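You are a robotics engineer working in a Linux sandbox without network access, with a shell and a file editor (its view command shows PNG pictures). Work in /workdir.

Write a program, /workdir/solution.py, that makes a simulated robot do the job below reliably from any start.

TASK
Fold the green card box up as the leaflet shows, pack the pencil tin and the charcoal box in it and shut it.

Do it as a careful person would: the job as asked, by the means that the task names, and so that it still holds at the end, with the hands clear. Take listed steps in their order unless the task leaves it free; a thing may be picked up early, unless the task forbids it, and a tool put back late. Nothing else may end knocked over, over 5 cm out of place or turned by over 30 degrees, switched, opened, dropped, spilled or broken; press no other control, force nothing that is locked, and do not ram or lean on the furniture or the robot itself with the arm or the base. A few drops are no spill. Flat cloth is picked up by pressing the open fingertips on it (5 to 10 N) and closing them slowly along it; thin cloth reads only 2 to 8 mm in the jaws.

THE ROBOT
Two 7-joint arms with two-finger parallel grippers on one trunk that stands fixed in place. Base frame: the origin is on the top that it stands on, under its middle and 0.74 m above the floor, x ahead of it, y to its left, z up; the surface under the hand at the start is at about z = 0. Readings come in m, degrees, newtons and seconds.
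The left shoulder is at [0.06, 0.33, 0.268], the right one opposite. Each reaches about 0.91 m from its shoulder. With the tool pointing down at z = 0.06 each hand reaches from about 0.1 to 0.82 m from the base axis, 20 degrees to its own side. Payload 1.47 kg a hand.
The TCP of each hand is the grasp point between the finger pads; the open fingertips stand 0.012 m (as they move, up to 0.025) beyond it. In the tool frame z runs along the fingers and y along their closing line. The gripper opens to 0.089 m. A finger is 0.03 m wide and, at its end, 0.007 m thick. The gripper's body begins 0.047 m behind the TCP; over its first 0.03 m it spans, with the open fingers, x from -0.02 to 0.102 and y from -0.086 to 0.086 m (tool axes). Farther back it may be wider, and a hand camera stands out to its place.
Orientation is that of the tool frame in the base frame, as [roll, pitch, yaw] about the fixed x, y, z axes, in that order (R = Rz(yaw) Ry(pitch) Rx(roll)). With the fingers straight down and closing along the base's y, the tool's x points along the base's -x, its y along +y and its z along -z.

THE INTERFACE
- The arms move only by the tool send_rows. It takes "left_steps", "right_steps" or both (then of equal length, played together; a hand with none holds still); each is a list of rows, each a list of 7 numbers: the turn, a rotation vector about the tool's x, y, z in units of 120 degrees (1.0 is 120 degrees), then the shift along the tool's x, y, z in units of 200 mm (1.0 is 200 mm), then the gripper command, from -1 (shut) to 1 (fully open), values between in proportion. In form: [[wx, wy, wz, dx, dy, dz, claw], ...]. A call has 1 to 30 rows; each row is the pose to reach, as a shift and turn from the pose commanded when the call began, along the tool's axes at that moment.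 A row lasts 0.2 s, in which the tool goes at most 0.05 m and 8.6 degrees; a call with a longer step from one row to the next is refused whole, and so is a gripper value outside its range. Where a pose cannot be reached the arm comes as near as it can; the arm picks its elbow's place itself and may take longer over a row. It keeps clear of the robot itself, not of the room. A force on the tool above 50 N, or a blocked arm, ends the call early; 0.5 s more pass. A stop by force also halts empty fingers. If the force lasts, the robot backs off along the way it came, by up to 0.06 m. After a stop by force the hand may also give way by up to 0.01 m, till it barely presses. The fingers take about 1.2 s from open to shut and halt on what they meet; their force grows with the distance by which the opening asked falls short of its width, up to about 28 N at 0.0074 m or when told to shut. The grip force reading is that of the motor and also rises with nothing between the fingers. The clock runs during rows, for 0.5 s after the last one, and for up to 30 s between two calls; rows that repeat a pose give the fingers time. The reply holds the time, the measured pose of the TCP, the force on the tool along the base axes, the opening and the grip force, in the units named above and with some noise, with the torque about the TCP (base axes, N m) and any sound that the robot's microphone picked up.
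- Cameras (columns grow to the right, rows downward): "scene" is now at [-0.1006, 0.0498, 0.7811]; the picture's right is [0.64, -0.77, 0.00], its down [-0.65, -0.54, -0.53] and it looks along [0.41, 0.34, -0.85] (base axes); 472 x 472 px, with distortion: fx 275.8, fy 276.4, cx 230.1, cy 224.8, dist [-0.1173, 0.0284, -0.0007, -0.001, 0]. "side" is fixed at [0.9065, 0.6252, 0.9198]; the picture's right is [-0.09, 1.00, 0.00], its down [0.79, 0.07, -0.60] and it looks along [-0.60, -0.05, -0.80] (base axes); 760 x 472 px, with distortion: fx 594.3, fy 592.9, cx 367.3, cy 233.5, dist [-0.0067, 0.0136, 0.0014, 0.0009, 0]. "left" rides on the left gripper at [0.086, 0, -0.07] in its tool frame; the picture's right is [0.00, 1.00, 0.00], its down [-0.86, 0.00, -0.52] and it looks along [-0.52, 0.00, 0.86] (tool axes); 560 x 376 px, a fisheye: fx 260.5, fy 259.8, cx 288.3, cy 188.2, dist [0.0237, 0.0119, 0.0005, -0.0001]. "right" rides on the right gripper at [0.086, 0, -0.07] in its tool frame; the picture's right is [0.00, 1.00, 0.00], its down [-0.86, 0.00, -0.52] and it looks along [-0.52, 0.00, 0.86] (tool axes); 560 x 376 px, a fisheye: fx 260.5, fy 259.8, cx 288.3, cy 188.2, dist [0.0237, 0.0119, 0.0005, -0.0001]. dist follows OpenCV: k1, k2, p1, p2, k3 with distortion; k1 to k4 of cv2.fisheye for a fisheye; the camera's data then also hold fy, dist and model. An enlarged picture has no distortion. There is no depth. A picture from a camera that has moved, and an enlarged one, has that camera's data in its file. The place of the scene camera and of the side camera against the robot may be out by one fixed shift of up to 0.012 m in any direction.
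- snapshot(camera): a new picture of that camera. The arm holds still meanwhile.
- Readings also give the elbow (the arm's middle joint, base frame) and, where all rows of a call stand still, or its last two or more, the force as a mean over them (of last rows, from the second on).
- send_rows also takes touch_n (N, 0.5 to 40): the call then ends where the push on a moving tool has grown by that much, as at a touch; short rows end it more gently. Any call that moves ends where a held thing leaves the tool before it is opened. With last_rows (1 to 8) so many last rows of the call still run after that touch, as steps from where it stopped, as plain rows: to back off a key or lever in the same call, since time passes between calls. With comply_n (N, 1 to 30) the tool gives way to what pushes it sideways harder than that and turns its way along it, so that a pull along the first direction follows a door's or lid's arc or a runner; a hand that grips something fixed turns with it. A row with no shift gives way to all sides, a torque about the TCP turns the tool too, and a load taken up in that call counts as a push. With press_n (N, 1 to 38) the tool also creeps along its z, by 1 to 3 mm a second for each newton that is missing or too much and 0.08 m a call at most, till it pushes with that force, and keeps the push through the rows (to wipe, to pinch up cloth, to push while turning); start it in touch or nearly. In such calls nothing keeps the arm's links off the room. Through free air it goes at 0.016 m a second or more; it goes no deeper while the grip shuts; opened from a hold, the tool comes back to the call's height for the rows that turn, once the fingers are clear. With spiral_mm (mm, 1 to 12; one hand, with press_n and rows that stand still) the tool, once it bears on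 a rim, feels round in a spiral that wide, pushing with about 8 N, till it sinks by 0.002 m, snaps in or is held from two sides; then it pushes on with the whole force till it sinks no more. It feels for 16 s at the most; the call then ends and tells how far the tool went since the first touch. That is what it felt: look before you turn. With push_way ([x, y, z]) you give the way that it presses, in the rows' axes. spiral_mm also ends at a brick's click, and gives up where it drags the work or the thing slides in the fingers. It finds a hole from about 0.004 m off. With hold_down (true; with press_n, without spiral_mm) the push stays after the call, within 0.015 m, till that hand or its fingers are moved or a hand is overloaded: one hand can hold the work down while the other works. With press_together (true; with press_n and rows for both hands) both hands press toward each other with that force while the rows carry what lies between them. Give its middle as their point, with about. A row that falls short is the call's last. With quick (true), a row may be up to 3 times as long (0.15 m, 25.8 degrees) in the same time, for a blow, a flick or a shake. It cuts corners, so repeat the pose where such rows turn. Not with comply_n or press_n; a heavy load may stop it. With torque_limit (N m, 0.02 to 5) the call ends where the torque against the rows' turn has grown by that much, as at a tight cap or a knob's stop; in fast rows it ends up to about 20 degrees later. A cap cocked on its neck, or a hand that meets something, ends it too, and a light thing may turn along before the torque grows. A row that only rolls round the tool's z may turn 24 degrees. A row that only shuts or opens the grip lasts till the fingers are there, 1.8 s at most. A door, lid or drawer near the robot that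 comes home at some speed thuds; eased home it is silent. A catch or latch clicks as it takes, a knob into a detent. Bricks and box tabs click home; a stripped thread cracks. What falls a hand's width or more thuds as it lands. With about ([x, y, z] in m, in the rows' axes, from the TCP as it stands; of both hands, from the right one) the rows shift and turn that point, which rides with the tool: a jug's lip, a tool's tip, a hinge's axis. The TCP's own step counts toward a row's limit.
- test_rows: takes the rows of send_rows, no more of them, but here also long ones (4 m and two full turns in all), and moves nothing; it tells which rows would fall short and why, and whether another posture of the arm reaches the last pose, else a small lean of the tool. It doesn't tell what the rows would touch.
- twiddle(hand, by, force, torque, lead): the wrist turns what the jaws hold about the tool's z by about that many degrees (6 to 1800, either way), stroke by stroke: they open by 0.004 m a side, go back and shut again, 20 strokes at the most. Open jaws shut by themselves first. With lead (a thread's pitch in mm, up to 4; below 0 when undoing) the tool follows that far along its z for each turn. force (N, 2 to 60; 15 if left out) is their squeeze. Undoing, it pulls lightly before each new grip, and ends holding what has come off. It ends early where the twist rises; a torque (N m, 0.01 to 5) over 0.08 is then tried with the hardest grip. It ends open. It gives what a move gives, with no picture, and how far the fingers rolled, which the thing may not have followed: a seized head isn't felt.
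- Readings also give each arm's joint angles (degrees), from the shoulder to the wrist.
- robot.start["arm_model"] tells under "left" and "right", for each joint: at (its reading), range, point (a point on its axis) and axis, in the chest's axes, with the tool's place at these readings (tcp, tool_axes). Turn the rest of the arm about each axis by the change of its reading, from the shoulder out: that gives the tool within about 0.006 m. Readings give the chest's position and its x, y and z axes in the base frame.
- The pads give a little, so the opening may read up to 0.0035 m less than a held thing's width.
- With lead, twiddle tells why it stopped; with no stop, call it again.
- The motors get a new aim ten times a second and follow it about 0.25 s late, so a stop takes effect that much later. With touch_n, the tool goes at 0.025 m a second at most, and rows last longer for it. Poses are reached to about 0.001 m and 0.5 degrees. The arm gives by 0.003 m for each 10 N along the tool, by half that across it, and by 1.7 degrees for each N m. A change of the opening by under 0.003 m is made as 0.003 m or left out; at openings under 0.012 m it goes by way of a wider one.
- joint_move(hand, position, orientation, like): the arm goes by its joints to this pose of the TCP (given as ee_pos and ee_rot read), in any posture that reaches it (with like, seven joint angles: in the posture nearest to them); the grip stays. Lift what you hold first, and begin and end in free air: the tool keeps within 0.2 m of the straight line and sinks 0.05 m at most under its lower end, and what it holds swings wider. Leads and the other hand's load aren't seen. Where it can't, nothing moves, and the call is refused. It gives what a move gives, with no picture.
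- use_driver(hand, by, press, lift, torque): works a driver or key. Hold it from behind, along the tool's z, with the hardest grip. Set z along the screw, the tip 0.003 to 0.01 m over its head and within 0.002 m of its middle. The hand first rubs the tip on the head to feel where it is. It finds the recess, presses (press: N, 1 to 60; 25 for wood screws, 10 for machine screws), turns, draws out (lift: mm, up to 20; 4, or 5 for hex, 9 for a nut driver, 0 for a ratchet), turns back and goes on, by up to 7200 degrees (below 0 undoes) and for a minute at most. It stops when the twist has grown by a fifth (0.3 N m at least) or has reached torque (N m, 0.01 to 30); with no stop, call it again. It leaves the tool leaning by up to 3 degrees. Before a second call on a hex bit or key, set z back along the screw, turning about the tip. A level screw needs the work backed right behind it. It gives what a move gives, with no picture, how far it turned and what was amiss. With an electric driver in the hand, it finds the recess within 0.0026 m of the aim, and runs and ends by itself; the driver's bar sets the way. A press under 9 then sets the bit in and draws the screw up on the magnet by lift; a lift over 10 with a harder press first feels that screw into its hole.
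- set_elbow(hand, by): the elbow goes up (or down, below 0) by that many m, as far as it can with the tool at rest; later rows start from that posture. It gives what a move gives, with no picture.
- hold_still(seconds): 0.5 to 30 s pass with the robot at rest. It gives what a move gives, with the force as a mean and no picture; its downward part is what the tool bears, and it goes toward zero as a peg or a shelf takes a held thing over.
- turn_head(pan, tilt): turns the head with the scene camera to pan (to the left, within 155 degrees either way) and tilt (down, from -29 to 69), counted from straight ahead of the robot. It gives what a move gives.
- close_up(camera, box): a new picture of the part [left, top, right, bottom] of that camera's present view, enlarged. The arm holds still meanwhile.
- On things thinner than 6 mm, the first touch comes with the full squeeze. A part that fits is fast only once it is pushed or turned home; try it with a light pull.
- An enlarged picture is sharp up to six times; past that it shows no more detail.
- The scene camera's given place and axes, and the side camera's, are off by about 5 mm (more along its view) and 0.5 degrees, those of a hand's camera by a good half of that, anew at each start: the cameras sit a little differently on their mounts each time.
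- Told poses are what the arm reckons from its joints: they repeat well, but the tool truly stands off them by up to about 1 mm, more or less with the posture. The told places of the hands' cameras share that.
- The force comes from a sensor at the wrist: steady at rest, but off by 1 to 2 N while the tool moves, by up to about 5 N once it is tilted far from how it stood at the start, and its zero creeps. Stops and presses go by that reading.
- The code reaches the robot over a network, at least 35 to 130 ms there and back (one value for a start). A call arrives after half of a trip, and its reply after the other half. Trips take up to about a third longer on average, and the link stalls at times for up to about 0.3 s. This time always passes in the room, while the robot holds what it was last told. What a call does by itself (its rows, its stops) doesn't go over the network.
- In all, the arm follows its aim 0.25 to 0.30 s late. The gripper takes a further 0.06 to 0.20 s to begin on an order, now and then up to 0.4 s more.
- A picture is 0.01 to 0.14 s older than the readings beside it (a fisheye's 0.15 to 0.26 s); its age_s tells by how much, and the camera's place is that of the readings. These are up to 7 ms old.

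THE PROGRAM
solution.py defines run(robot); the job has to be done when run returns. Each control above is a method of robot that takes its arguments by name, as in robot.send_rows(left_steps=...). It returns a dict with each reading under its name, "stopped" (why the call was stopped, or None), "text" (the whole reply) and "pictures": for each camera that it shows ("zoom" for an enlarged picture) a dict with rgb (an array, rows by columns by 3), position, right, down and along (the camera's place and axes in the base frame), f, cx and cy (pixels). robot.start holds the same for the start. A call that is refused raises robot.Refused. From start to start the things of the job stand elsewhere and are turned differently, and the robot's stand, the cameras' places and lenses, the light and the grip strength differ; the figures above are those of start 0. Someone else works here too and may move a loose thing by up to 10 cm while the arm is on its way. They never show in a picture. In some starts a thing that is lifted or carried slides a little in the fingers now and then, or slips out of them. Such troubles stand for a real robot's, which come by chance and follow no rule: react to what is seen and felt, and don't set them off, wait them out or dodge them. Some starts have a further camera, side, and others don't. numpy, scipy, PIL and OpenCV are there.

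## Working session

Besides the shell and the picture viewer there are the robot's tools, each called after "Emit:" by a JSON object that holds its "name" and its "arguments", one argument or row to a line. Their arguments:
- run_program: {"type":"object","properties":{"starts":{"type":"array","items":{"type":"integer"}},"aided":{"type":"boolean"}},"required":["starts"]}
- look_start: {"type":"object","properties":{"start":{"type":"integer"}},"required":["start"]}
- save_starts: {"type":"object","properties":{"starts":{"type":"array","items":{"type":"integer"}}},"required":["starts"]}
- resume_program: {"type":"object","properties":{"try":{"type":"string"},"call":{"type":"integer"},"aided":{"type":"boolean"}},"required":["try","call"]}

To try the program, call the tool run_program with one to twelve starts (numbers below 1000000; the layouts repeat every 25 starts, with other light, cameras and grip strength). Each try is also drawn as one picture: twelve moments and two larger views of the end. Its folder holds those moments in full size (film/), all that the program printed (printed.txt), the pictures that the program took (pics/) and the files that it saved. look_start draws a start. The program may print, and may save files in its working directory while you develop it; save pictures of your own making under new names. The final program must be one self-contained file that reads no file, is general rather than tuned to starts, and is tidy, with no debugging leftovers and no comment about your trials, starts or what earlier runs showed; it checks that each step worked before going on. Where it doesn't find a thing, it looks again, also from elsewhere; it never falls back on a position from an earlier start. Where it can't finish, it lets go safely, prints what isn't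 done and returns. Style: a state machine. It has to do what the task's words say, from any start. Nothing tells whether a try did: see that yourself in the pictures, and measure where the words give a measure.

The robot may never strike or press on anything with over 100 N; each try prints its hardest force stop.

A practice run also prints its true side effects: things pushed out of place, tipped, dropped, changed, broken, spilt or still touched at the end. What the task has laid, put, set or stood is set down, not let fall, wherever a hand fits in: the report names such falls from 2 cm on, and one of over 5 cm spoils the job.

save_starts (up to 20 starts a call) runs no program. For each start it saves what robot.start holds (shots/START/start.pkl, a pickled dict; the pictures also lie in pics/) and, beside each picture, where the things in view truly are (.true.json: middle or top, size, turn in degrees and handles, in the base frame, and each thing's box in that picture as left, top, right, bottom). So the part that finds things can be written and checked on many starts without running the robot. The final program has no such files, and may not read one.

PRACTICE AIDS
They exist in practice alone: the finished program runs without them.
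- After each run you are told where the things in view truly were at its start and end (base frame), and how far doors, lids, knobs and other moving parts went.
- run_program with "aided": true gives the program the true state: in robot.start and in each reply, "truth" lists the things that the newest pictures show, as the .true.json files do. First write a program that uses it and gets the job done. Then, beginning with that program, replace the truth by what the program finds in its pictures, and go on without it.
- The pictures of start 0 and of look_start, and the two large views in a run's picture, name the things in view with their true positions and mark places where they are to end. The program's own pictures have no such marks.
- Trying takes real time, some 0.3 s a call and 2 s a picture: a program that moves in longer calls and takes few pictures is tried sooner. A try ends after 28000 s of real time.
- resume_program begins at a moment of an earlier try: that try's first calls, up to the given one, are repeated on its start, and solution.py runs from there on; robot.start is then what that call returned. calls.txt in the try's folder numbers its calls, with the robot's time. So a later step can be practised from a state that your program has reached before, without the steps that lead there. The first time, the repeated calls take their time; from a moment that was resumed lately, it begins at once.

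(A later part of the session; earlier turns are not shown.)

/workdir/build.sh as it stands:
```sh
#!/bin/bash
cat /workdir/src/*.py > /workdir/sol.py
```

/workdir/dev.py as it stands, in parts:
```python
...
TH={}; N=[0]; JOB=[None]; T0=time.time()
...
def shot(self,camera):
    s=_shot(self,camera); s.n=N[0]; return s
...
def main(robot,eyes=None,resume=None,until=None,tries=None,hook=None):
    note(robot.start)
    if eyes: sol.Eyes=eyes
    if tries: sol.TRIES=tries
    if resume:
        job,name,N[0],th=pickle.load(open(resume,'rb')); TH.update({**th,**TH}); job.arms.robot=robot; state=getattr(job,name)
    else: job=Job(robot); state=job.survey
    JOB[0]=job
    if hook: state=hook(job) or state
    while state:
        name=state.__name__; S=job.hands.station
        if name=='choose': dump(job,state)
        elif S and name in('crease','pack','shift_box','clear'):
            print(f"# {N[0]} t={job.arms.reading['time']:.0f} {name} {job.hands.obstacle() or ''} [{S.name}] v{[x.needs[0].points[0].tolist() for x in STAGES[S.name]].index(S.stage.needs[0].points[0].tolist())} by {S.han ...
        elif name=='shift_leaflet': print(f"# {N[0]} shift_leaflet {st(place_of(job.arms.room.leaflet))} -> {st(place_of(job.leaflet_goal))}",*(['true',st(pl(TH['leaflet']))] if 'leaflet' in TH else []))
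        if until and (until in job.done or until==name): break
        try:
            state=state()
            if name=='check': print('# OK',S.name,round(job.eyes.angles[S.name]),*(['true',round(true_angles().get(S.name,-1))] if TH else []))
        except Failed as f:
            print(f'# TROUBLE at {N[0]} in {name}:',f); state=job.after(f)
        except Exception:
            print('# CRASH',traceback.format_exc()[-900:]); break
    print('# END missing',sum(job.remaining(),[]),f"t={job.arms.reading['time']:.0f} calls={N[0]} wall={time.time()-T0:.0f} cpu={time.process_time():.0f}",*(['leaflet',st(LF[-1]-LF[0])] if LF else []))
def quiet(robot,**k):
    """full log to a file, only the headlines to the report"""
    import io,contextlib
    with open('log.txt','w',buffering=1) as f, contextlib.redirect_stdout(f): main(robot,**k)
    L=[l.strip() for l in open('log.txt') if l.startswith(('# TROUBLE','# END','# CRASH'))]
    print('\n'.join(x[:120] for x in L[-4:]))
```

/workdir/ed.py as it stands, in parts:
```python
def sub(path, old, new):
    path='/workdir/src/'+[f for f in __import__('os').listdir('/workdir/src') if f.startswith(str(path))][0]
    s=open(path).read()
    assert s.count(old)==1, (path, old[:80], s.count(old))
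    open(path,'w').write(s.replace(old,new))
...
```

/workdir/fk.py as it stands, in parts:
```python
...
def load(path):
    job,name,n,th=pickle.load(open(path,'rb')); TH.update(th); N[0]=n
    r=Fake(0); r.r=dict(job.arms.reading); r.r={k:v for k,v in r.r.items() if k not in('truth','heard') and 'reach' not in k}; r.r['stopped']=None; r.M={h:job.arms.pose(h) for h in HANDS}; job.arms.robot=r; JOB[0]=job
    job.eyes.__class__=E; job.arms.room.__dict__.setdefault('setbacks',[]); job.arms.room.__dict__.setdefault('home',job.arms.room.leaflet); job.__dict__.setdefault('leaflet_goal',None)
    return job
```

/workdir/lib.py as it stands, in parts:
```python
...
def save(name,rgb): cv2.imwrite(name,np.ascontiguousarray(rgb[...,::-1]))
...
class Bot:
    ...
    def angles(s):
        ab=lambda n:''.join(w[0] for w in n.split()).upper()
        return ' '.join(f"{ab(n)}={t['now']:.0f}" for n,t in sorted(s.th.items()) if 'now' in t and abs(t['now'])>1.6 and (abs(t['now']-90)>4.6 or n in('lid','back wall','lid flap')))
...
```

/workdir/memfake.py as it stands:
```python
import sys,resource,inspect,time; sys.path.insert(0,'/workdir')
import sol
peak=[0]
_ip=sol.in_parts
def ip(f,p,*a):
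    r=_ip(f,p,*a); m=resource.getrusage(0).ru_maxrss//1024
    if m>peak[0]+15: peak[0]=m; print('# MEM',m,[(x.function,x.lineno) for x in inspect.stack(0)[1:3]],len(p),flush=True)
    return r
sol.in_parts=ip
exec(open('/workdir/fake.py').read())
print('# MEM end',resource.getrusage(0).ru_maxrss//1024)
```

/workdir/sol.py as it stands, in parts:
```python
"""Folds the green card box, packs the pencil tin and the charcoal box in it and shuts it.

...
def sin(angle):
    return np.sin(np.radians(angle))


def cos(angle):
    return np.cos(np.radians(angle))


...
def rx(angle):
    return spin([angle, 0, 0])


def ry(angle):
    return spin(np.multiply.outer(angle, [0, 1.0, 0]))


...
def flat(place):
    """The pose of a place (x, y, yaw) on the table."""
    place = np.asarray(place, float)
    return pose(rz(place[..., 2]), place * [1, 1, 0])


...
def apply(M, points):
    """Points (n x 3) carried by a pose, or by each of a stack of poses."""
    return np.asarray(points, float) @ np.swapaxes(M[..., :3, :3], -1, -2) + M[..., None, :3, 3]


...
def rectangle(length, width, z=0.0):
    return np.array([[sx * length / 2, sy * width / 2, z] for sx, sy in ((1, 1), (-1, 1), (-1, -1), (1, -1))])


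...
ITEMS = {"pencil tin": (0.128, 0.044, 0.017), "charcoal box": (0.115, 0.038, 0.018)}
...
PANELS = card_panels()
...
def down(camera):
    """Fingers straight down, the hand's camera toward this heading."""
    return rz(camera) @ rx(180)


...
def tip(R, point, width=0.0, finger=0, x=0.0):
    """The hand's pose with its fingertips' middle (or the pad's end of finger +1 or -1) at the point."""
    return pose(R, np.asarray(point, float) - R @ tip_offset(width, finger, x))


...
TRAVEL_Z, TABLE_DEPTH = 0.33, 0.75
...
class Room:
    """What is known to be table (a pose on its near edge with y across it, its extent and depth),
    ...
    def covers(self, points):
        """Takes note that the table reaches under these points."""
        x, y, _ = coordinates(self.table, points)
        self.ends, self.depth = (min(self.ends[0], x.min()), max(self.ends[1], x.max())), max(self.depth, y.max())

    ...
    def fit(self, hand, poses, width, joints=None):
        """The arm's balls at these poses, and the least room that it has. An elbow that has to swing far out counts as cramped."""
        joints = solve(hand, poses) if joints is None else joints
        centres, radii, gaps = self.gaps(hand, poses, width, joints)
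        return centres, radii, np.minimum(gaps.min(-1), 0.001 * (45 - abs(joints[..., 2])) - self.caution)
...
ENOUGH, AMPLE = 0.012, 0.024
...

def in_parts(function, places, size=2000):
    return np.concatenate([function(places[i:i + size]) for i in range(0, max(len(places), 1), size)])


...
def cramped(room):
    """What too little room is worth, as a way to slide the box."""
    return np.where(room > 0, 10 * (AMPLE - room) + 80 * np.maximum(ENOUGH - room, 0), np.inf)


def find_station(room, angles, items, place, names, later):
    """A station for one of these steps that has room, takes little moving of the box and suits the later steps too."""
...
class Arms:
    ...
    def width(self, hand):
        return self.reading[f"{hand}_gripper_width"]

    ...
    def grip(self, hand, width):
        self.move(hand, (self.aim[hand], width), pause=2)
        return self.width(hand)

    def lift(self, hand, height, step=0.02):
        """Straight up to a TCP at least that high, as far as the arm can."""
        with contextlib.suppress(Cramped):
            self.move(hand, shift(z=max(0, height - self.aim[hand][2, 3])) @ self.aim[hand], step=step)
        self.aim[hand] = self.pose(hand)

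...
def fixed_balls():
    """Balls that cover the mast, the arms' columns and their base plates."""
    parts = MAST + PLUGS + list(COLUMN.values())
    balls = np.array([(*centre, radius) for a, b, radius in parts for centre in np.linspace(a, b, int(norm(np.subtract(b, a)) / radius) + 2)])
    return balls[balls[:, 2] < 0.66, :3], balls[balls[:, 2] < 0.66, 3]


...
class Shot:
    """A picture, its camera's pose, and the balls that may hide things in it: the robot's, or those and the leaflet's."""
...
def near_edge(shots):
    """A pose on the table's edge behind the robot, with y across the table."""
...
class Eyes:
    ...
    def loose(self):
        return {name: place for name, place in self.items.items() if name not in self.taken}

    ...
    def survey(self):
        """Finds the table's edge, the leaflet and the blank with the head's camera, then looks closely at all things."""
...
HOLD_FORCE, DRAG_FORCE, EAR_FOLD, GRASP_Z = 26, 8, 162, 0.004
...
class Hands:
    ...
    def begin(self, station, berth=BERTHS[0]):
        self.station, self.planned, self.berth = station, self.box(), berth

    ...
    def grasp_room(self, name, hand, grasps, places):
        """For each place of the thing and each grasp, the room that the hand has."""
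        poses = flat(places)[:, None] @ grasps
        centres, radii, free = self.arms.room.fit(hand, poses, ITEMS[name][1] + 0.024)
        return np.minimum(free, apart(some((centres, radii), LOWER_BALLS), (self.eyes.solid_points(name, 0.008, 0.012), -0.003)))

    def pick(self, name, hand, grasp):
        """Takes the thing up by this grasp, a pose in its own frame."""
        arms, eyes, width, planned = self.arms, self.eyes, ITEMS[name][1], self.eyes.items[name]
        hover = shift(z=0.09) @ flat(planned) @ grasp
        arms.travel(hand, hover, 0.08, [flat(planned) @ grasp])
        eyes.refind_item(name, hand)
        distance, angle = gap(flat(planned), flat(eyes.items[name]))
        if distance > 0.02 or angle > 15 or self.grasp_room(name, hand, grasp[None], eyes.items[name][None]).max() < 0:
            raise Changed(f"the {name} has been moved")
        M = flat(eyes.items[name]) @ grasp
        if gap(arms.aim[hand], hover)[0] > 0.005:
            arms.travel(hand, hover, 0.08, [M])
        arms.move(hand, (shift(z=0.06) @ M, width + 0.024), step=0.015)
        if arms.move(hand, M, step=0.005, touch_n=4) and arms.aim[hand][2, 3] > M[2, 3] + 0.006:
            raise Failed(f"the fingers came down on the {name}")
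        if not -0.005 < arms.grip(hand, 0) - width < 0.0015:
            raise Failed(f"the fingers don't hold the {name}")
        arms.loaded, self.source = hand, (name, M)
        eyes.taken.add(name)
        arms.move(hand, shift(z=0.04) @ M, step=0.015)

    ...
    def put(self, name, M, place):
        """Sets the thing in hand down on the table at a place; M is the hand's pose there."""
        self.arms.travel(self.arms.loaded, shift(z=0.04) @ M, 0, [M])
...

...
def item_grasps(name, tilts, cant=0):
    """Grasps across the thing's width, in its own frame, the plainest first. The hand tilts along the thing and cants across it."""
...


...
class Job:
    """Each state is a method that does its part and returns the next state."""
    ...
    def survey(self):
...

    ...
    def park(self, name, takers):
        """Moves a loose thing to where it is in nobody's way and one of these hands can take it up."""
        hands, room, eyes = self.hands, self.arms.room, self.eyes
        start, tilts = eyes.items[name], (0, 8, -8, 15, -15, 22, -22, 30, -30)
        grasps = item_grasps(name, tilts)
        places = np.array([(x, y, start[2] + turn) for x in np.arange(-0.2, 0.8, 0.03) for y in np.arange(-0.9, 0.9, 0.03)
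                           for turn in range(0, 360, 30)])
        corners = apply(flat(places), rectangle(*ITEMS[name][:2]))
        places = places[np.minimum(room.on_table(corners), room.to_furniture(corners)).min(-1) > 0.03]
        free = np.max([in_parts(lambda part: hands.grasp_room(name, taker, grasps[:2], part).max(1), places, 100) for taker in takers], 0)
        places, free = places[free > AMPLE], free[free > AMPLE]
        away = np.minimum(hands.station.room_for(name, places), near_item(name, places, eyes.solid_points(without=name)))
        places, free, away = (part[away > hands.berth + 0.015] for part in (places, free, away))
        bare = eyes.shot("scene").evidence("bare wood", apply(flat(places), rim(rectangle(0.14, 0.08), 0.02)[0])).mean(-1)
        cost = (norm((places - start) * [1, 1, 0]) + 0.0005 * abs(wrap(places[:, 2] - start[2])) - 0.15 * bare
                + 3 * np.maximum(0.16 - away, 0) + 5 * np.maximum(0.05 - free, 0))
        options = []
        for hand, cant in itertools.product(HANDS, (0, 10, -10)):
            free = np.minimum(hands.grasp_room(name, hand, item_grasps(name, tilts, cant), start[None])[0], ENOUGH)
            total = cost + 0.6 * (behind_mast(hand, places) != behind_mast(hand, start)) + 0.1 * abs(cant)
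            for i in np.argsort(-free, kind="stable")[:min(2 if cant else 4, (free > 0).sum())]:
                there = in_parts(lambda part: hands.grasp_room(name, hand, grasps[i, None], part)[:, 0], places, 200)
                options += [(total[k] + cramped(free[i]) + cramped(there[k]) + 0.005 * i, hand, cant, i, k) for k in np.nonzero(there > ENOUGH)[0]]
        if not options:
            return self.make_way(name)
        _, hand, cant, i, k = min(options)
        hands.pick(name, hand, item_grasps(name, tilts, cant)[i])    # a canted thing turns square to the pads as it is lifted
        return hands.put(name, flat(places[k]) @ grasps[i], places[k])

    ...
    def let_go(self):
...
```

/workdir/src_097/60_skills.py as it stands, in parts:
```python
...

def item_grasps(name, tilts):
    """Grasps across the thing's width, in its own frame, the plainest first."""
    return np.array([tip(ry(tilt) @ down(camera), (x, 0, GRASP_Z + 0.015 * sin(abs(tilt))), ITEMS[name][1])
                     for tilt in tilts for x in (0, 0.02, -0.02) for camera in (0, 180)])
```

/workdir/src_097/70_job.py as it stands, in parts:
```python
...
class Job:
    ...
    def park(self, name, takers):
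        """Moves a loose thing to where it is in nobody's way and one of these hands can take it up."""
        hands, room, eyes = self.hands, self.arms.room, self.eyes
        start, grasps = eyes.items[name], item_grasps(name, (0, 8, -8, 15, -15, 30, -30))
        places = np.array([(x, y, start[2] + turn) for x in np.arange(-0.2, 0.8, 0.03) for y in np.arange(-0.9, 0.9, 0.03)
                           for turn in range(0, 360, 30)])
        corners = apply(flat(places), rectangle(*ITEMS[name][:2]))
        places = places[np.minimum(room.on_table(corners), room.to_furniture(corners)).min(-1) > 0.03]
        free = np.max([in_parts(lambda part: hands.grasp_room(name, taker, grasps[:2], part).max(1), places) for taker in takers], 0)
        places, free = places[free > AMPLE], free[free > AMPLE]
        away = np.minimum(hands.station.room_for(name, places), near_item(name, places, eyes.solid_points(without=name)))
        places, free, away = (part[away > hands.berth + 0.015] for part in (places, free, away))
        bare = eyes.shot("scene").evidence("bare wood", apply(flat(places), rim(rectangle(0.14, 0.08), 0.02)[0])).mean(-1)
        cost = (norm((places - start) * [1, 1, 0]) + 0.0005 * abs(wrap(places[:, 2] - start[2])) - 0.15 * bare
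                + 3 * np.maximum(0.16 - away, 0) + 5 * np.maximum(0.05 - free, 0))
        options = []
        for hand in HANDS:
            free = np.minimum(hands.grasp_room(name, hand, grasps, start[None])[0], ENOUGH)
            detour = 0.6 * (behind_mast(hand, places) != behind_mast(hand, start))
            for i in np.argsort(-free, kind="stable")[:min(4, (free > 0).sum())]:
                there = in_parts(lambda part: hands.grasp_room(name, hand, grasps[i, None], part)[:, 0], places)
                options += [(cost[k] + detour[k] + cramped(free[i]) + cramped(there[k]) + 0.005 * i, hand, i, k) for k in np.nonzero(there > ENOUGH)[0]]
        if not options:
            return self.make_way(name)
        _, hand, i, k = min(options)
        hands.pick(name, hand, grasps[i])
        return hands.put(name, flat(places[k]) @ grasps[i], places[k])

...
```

```bash
cd /workdir; export OMP_NUM_THREADS=1 OPENBLAS_NUM_THREADS=1; (timeout 400 python memfake.py 15 > /tmp/m15.txt 2>&1; timeout 900 python memfake.py 5 > /tmp/m5.txt 2>&1) > /dev/null 2>&1 &
cat > solution.py <<'EOF'
import sys; sys.path.insert(0,'/workdir'); import dev
from dev import *
def hook(job):
    job.survey(); h, e = job.hands, job.eyes
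    def show(tag, name):
        job.eyes.shot("left"); t = TH[name]; print('#', tag, np.round(t['centre'],4), t['yaw'], t.get('tilt'), 'w', job.arms.width('left'))
    name = "pencil tin"
    for cant, tilt in ((10, 0), (-10, 15), (10, -8)):
        G = item_grasps(name, (tilt,), cant); plain = item_grasps(name, (tilt,))
        free = np.minimum(h.grasp_room(name, "left", G, e.items[name][None])[0], h.grasp_room(name, "left", plain, e.items[name][None])[0])
        i = np.argmax(np.minimum(free, ENOUGH)); print('# try', cant, tilt, i, free[i])
        if free[i] <= 0: continue
        try:
            h.pick(name, "left", G[i]); show('lifted', name)
            job.arms.lift("left", 0.15); show('up', name)
            place = e.items[name]
            h.put(name, flat(place) @ plain[i], place); show('put', name)
        except Failed as f:
            print('# TROUBLE', f); job.let_go()
    return job.finish
def run(robot):
    dev.quiet(robot, hook=hook)
    print(''.join(l for l in open('log.txt') if l.startswith('#')))
EOF
```

```text
(no output)
```

Emit:
{"name": "run_program", "arguments": {
  "starts": [4006,4007],
  "aided": true
}}

```text
start 4006: the program ran to its end; ended at 101 s after 63 calls; force stops 0; side effects: none; picture: runs/098_start4006/film.png
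truly, at the start (base frame, m): green card box middle [0.297, 0.447, 0.002], turned 127.0 degrees; pencil tin middle [0.553, 0.568, 0.009], turned -126.0 degrees; green card box inside top [0.295, 0.446, 0.003], turned 127.0 degrees; charcoal box middle [0.081, 0.094, 0.009], turned -56.0 degrees; green card box leaflet middle [0.447, 0.12, 0.133], turned -143.0 degrees; green card box right side middle [0.23, 0.535, 0.002], turned to 0.0 degrees (shut 90.0, open 0.0); green card box right back ear middle [0.145, 0.471, 0.002], turned to 0.0 degrees (shut 90.0, open 0.0); green card box right front ear middle [0.315, 0.6, 0.002], turned to -0.0 degrees (shut 90.0, open 0.0); green card box right lid wing middle [0.068, 0.4, 0.002], turned to 0.0 degrees (shut 90.0, open 0.0)
truly, at the end (base frame, m): green card box middle [0.297, 0.447, 0.002], turned 127.0 degrees; pencil tin middle [0.568, 0.563, 0.009], turned -126.0 degrees; green card box inside top [0.295, 0.446, 0.003], turned 127.0 degrees; charcoal box middle [0.081, 0.094, 0.009], turned -56.0 degrees; green card box inner wall middle [0.426, 0.544, 0.002], turned to 0.0 degrees (shut 90.0, open 0.0); green card box wall top middle [0.404, 0.528, 0.002], turned to -0.0 degrees (shut 90.0, open 0.0); green card box left front ear middle [0.449, 0.423, 0.002], turned to -0.0 degrees (shut 90.0, open 0.0); green card box front wall middle [0.381, 0.511, 0.002], turned to -0.0 degrees (shut 90.0, open 0.0); green card box right front ear middle [0.315, 0.6, 0.002], turned to -0.0 degrees (shut 90.0, open 0.0); green card box leaflet middle [0.447, 0.12, 0.133], turned -143.0 degrees; green card box left side middle [0.364, 0.358, 0.002], turned to 0.0 degrees (shut 90.0, open 0.0); green card box right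 side middle [0.23, 0.535, 0.002], turned to 0.0 degrees (shut 90.0, open 0.0); green card box left back ear middle [0.279, 0.294, 0.002], turned to 0.0 degrees (shut 90.0, open 0.0); green card box back wall middle [0.212, 0.383, 0.002], turned to -0.0 degrees (shut 90.0, open 0.0); green card box right back ear middle [0.145, 0.471, 0.002], turned to 0.0 degrees (shut 90.0, open 0.0)
truly, parts that move: green card box right side turns from 90 (shut) to 0 (open) degrees: 0 at the start, 0 to 0 on the way, 0 at the end; green card box right back ear turns from 90 (shut) to 0 (open) degrees: 0 at the start, 0 to 0 on the way, 0 at the end; green card box right front ear turns from 90 (shut) to 0 (open) degrees: -0 at the start, -0 to -0 on the way, -0 at the end; green card box right lid wing turns from 90 (shut) to 0 (open) degrees: 0 at the start, 0 to 0 on the way, 0 at the end; green card box front wall turns from 90 (shut) to 0 (open) degrees: -0 at the start, -0 to -0 on the way, -0 at the end; green card box wall top turns from 90 (shut) to 0 (open) degrees: -0 at the start, -0 to -0 on the way, -0 at the end; green card box inner wall turns from 90 (shut) to 0 (open) degrees: 0 at the start, 0 to 0 on the way, 0 at the end; green card box back wall turns from 90 (shut) to 0 (open) degrees: -0 at the start, -0 to -0 on the way, -0 at the end
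# END missing ['right side', 'left side', 'right back ear', 'left back ear', 'right front ear', 'left front ear', 'front
# try 10 0 0 0.04004730017517822
# lifted [0.557 0.564 0.048] -126.0 0 w 0.0452
# up [0.557 0.565 0.129] -126.0 0 w 0.0452
# put [0.559 0.567 0.009] -126.0 0 w 0.08
# try -10 15 0 0.037674536008805666
# lifted [0.56  0.565 0.049] -127.0 0 w 0.0452
# up [0.56  0.564 0.126] -127.0 0 w 0.0452
# put [0.561 0.564 0.009] -127.0 0 w 0.08
# try 10 -8 0 0.035626027095474286
# lifted [0.567 0.561 0.048] -126.0 0 w 0.0452
# up [0.567 0.561 0.126] -126.0 0 w 0.0452
# put [0.568 0.563 0.009] -126.0 0 w 0.0796
# END missing ['right side', 'left side', 'right back ear', 'left back ear', 'right front ear', 'left front ear', 'front wall', 'right wing', 'left wing', 'flap', 'back wall', 'pencil tin', 'charcoal box', 'lid'] t=101 calls=63 wall=83 cpu=12

start 4007: the program ran to its end; ended at 106 s after 65 calls; force stops 0; side effects: none; picture: runs/098_start4007/film.png
truly, at the start (base frame, m): green card box middle [0.32, 0.384, 0.002], turned 133.0 degrees; pencil tin middle [0.557, 0.573, 0.009], turned -114.0 degrees; green card box inside top [0.319, 0.383, 0.003], turned 133.0 degrees; charcoal box middle [0.012, 0.135, 0.009], turned 160.0 degrees; green card box front wall middle [0.397, 0.457, 0.002], turned to -0.0 degrees (shut 90.0, open 0.0); green card box leaflet middle [0.562, 0.217, 0.133], turned -140.0 degrees; green card box wall top middle [0.418, 0.476, 0.002], turned to -0.0 degrees (shut 90.0, open 0.0); green card box inner wall middle [0.438, 0.495, 0.002], turned to 0.0 degrees (shut 90.0, open 0.0); green card box left front ear middle [0.474, 0.377, 0.002], turned to -0.0 degrees (shut 90.0, open 0.0); green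 card box left side middle [0.396, 0.303, 0.002], turned to 0.0 degrees (shut 90.0, open 0.0); green card box right front ear middle [0.322, 0.539, 0.002], turned to -0.0 degrees (shut 90.0, open 0.0); green card box right side middle [0.244, 0.465, 0.002], turned to 0.0 degrees (shut 90.0, open 0.0); green card box left lid wing middle [0.236, 0.167, 0.002], turned to 0.0 degrees (shut 90.0, open 0.0); green card box left back ear middle [0.319, 0.231, 0.002], turned to 0.0 degrees (shut 90.0, open 0.0); green card box back wall middle [0.242, 0.311, 0.002], turned to -0.0 degrees (shut 90.0, open 0.0); green card box right back ear middle [0.167, 0.393, 0.002], turned to 0.0 degrees (shut 90.0, open 0.0)
truly, at the end (base frame, m): green card box middle [0.32, 0.384, 0.002], turned 133.0 degrees; pencil tin middle [0.557, 0.579, 0.009], turned -117.0 degrees; green card box inside top [0.319, 0.383, 0.003], turned 133.0 degrees; charcoal box middle [0.012, 0.135, 0.009], turned 160.0 degrees; green card box inner wall middle [0.438, 0.495, 0.002], turned to 0.0 degrees (shut 90.0, open 0.0); green card box wall top middle [0.418, 0.476, 0.002], turned to -0.0 degrees (shut 90.0, open 0.0); green card box front wall middle [0.397, 0.457, 0.002], turned to -0.0 degrees (shut 90.0, open 0.0); green card box left front ear middle [0.474, 0.377, 0.002], turned to -0.0 degrees (shut 90.0, open 0.0); green card box right front ear middle [0.322, 0.539, 0.002], turned to -0.0 degrees (shut 90.0, open 0.0); green card box leaflet middle [0.562, 0.217, 0.133], turned -140.0 degrees; green card box left side middle [0.396, 0.303, 0.002], turned to 0.0 degrees (shut 90.0, open 0.0); green card box right side middle [0.244, 0.465, 0.002], turned to 0.0 degrees (shut 90.0, open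 0.0); green card box left back ear middle [0.319, 0.231, 0.002], turned to 0.0 degrees (shut 90.0, open 0.0); green card box left lid wing middle [0.236, 0.167, 0.002], turned to 0.0 degrees (shut 90.0, open 0.0); green card box back wall middle [0.242, 0.311, 0.002], turned to -0.0 degrees (shut 90.0, open 0.0); green card box right back ear middle [0.167, 0.393, 0.002], turned to 0.0 degrees (shut 90.0, open 0.0)
truly, parts that move: green card box front wall turns from 90 (shut) to 0 (open) degrees: -0 at the start, -0 to -0 on the way, -0 at the end; green card box wall top turns from 90 (shut) to 0 (open) degrees: -0 at the start, -0 to -0 on the way, -0 at the end; green card box inner wall turns from 90 (shut) to 0 (open) degrees: 0 at the start, 0 to 0 on the way, 0 at the end; green card box left front ear turns from 90 (shut) to 0 (open) degrees: -0 at the start, -0 to -0 on the way, -0 at the end; green card box left side turns from 90 (shut) to 0 (open) degrees: 0 at the start, 0 to 0 on the way, 0 at the end; green card box right front ear turns from 90 (shut) to 0 (open) degrees: -0 at the start, -0 to -0 on the way, -0 at the end; green card box right side turns from 90 (shut) to 0 (open) degrees: 0 at the start, 0 to 0 on the way, 0 at the end; green card box left lid wing turns from 90 (shut) to 0 (open) degrees: 0 at the start, 0 to 0 on the way, 0 at the end
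# TROUBLE the left arm was stopped: stopped in row 4 (left hand): the held thing left the tool; the commanded pose is no
# END missing ['right side', 'left side', 'right back ear', 'left back ear', 'right front ear', 'left front ear', 'front
# try 10 0 0 0.04081953011932831
# lifted [0.558 0.573 0.049] -116.0 0 w 0.0451
# up [0.558 0.573 0.128] -116.0 0 w 0.0451
# put [0.557 0.575 0.009] -117.0 0 w 0.08
# try -10 15 0 0.036371288916543024
# lifted [0.551 0.578 0.048] -117.0 0 w 0.0451
# TROUBLE the left arm was stopped: stopped in row 4 (left hand): the held thing left the tool; the commanded pose is now the measured one
# try 10 -8 0 0.036539379845006
# lifted [0.555 0.577 0.049] -117.0 0 w 0.0451
# up [0.555 0.576 0.127] -117.0 0 w 0.0451
# put [0.557 0.579 0.009] -117.0 0 w 0.08
# END missing ['right side', 'left side', 'right back ear', 'left back ear', 'right front ear', 'left front ear', 'front wall', 'right wing', 'left wing', 'flap', 'back wall', 'pencil tin', 'charcoal box', 'lid'] t=106 calls=65 wall=86 cpu=13
```

```bash
cd /workdir; export OMP_NUM_THREADS=1 OPENBLAS_NUM_THREADS=1; grep '^# MEM\|END' /tmp/m15.txt /tmp/m5.txt; cp src_097/70_job.py src/70_job.py; cp src_097/60_skills.py src/60_skills.py; python - <<'EOF'
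from ed import *
sub(60, '''def item_grasps(name, tilts):
    """Grasps across the thing's width, in its own frame, the plainest first."""
    return np.array([tip(ry(tilt) @ down(camera), (x, 0, GRASP_Z + 0.015 * sin(abs(tilt))), ITEMS[name][1])
                     for tilt in tilts for x in (0, 0.02, -0.02) for camera in (0, 180)])
''', '''def item_grasps(name, tilts, cants=(0,)):
    """Grasps across the thing's width, in its own frame, the plainest first. The hand tilts along the thing and cants across it."""
    return np.array([tip(rx(cant) @ ry(tilt) @ down(camera), (x, 0, GRASP_Z + 0.015 * (sin(abs(tilt)) + sin(abs(cant)))), ITEMS[name][1])
                     for cant in cants for tilt in tilts for x in (0, 0.02, -0.02) for camera in (0, 180)])
''')
sub(60, '''arms.grip(hand, 0) - width < 0.0015:''', '''arms.grip(hand, 0) - width < 0.0015 + 0.015 * abs(grasp[2, 1]):''')
sub(70, '''item_grasps(name, (0, 8, -8, 15, -15, 30, -30))''', '''item_grasps(name, (0, 8, -8, 15, -15, 22, -22, 30, -30), (0, 10, -10))''')
sub(70, '''hands.grasp_room(name, taker, grasps[:2], part).max(1), places) for''', '''hands.grasp_room(name, taker, grasps[:2], part).max(1), places, 100) for''')
sub(70, '''            for i in np.argsort(-free, kind="stable")[:min(4, (free > 0).sum())]:
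                there = in_parts(lambda part: hands.grasp_room(name, hand, grasps[i, None], part)[:, 0], places)
                options += [(cost[k] + detour[k] + cramped(free[i]) + cramped(there[k]) + 0.005 * i, hand, i, k) for k in np.nonzero(there > ENOUGH)[0]]
''', '''            effort = cramped(free) + 0.004 * np.arange(len(grasps)) + 2 * abs(grasps[:, 2, 1])
            for i in np.argsort(effort)[:min(4, (free > 0).sum())]:
                there = in_parts(lambda part: hands.grasp_room(name, hand, grasps[i, None], part)[:, 0], places, 200)
                options += [(cost[k] + detour[k] + effort[i] + cramped(there[k]), hand, i, k) for k in np.nonzero(there > ENOUGH)[0]]
''')
EOF
./build.sh; diff cand_097.py sol.py
cat > t_far2.py <<'EOF'
import sys,json,time,resource; sys.path.insert(0,'/workdir')
from sol import *
from PIL import Image
import pickle
np.set_printoptions(precision=3,suppress=True,linewidth=200)
p=json.load(open('runs/097_start4006/pics/000_scene.json')); p['rgb']=np.array(Image.open('runs/097_start4006/pics/000_scene.png').convert('RGB'))
table=near_edge([Shot(p,fixed_balls())])
class R:
    start=pickle.load(open('shots/6/start.pkl','rb'))
    def snapshot(s,camera): return dict(pictures={'scene':p})
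job=Job(R()); room=job.arms.room=Room(table,TABLE_DEPTH,flat((0.464,0.137,-144))); e=job.eyes; h=job.hands
room.covers(apply(flat((0.553,0.568,-126)),rectangle(.128,.044)))
e.place=np.array([0.4,0.478,150.]); e.angles.update({n:90. for n in PANELS}); e.angles.update({'back wall':43.,'lid':10.,'flap':59.})
name='pencil tin'
e.items={name:np.array([0.826,0.325,-126.]),'charcoal box':np.array([.081,.094,-56])}; room.covers(apply(flat(e.items[name]),rectangle(.128,.044)))
h.begin(find_station(room,e.angles,e.loose(),e.place,[name],['charcoal box','lid']))
h.pick=lambda n,hand,g: print('pick',hand,g[:3,2],g[:3,1],g[:3,3]); h.put=lambda n,M,pl: print('put',pl); job.make_way=lambda n: print('make_way')
t=time.time(); job.park(name,['left']); print(time.time()-t, resource.getrusage(0).ru_maxrss//1024)
old=item_grasps(name,(0,8,-8,15,-15,30,-30)); new=item_grasps(name,(0,8,-8,15,-15,22,-22,30,-30),(0,10,-10))
for G in (old,new):
  print([ (yaw, max([r for r in np.arange(.68,.9,.01) if room.fit('left',flat((.06+r*cos(35),.33+r*sin(35),35+yaw))@G,.068)[2].max()>0.002]).round(2).item()) for yaw in range(0,91,15)])
EOF
python t_far2.py
```

```text
/tmp/m15.txt:# MEM 247 [('__init__', 661), ('stations', 685)] 10680
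/tmp/m15.txt:# MEM 319 [('__init__', 661), ('stations', 685)] 2254
/tmp/m15.txt:# END missing [] t=703 calls=478 wall=66 cpu=61
/tmp/m15.txt:# MEM end 319
/tmp/m5.txt:# MEM 248 [('__init__', 661), ('stations', 685)] 12264
/tmp/m5.txt:# MEM 270 [('__init__', 661), ('stations', 685)] 16079
2129c2129
<         if not -0.005 < arms.grip(hand, 0) - width < 0.0015:
---
>         if not -0.005 < arms.grip(hand, 0) - width < 0.0015 + 0.015 * abs(grasp[2, 1]):
2189,2192c2189,2192
< def item_grasps(name, tilts):
<     """Grasps across the thing's width, in its own frame, the plainest first."""
<     return np.array([tip(ry(tilt) @ down(camera), (x, 0, GRASP_Z + 0.015 * sin(abs(tilt))), ITEMS[name][1])
<                      for tilt in tilts for x in (0, 0.02, -0.02) for camera in (0, 180)])
---
> def item_grasps(name, tilts, cants=(0,)):
>     """Grasps across the thing's width, in its own frame, the plainest first. The hand tilts along the thing and cants across it."""
>     return np.array([tip(rx(cant) @ ry(tilt) @ down(camera), (x, 0, GRASP_Z + 0.015 * (sin(abs(tilt)) + sin(abs(cant)))), ITEMS[name][1])
>                      for cant in cants for tilt in tilts for x in (0, 0.02, -0.02) for camera in (0, 180)])
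2330c2330
<         start, grasps = eyes.items[name], item_grasps(name, (0, 8, -8, 15, -15, 30, -30))
---
>         start, grasps = eyes.items[name], item_grasps(name, (0, 8, -8, 15, -15, 22, -22, 30, -30), (0, 10, -10))
2335c2335
<         free = np.max([in_parts(lambda part: hands.grasp_room(name, taker, grasps[:2], part).max(1), places) for taker in takers], 0)
---
>         free = np.max([in_parts(lambda part: hands.grasp_room(name, taker, grasps[:2], part).max(1), places, 100) for taker in takers], 0)
2346,2348c2346,2349
<             for i in np.argsort(-free, kind="stable")[:min(4, (free > 0).sum())]:
<                 there = in_parts(lambda part: hands.grasp_room(name, hand, grasps[i, None], part)[:, 0], places)
<                 options += [(cost[k] + detour[k] + cramped(free[i]) + cramped(there[k]) + 0.005 * i, hand, i, k) for k in np.nonzero(there > ENOUGH)[0]]
---
>             effort = cramped(free) + 0.004 * np.arange(len(grasps)) + 2 * abs(grasps[:, 2, 1])
>             for i in np.argsort(effort)[:min(4, (free > 0).sum())]:
>                 there = in_parts(lambda part: hands.grasp_room(name, hand, grasps[i, None], part)[:, 0], places, 200)
>                 options += [(cost[k] + detour[k] + effort[i] + cramped(there[k]), hand, i, k) for k in np.nonzero(there > ENOUGH)[0]]
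pick left [-0.139  0.172 -0.975] [0.    0.985 0.174] [ 0.023 -0.004  0.032]
put [   0.67    0.42 -126.  ]
1.62092924118042 253
[(0, 0.85), (15, 0.85), (30, 0.83), (45, 0.81), (60, 0.77), (75, 0.73), (90, 0.71)]
[(0, 0.85), (15, 0.86), (30, 0.85), (45, 0.84), (60, 0.81), (75, 0.77), (90, 0.76)]
```

```bash
cd /workdir; export OMP_NUM_THREADS=1 OPENBLAS_NUM_THREADS=1; sed -i 's/def in_parts(function, places, size=2000):/def in_parts(function, places, size=1000):/' src/*.py; ./build.sh; (timeout 400 python memfake.py 15 > /tmp/m15.txt 2>&1 &) ; python - <<'EOF'
import os,re
from PIL import Image, ImageDraw
d='/workdir/runs/097_start4021/pics/'
fs=sorted([f for f in os.listdir(d) if f.endswith('left.png')],key=lambda f:int(f.split('_')[0]))
print([f.split('_')[0] for f in fs])
W,H=186,125; n=len(fs); cols=9
im=Image.new('RGB',(W*cols,H*((n+cols-1)//cols)))
for i,f in enumerate(fs):
    t=Image.open(d+f).resize((W,H)); ImageDraw.Draw(t).text((3,3),f.split('_')[0],fill='red'); im.paste(t,(W*(i%cols),H*(i//cols)))
im.save('/tmp/m4021.png'); print(im.size)
EOF
```

```text
['000', '003', '010', '015', '024', '035', '053', '060', '076', '105', '114', '121', '133', '151', '157', '163', '171', '181', '187', '192', '201', '205', '212', '222', '228', '232', '239', '249', '254', '264', '270', '275', '283', '287', '296', '324', '328', '330', '333', '338', '342', '351', '365', '371', '376', '384', '388', '397', '411', '417', '478', '488', '504', '510', '520', '526', '540', '551', '562', '565', '567', '572', '575', '580', '584', '587', '590', '595', '598', '601', '605', '610', '613', '618', '625', '628', '632', '637', '641', '648', '653', '657', '665', '671', '706', '719', '723', '727', '730', '733', '736', '743', '747', '754', '758', '765', '779']
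(1674, 1375)
```

View /tmp/m4021.png

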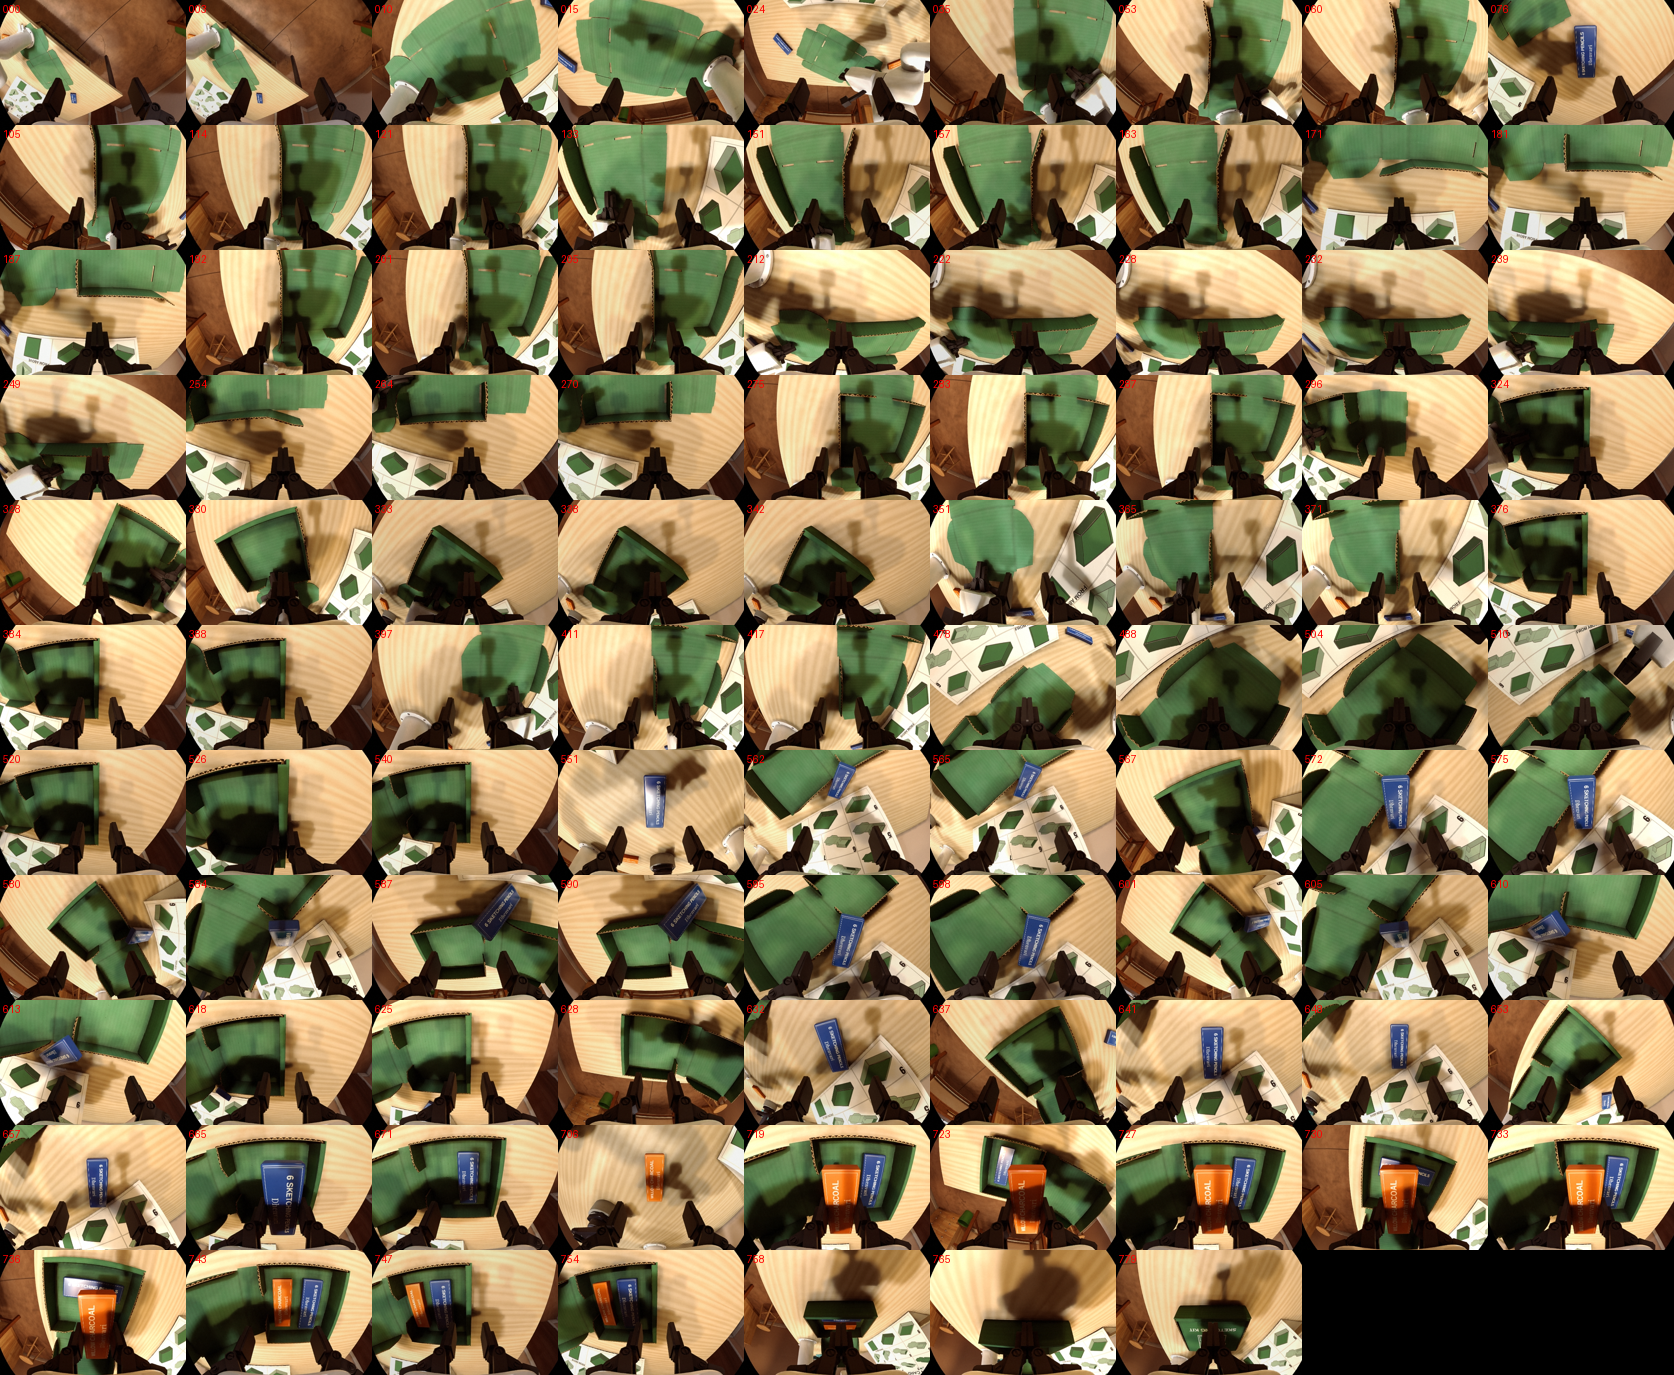

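```bash
cd /workdir; sleep 20; grep '^# MEM\|END\|CRASH\|TROUBLE' /tmp/m15.txt /tmp/m5.txt; pgrep -f memfake | wc -l; tail -2 /tmp/m5.txt | cut -c1-150; pkill -f memfake; cp sol.py solution.py; cp sol.py cand_099.py; python -c "import ast;ast.parse(open('solution.py').read())"; python -m pyflakes solution.py 2>/dev/null
```

```text
/tmp/m15.txt:# MEM 181 [('__init__', 661), ('stations', 685)] 10680
/tmp/m15.txt:# MEM 245 [('<genexpr>', 1002), ('give_way', 1002)] 342
/tmp/m5.txt:# MEM 248 [('__init__', 661), ('stations', 685)] 12264
/tmp/m5.txt:# MEM 270 [('__init__', 661), ('stations', 685)] 16079
4
  20 t=32 send set_down<put:2149 r tip=[-463.3  532.8   72.7] F=[0. 0. 0.] w=80.0 
# MEM 270 [('__init__', 661), ('stations', 685)] 16079
```

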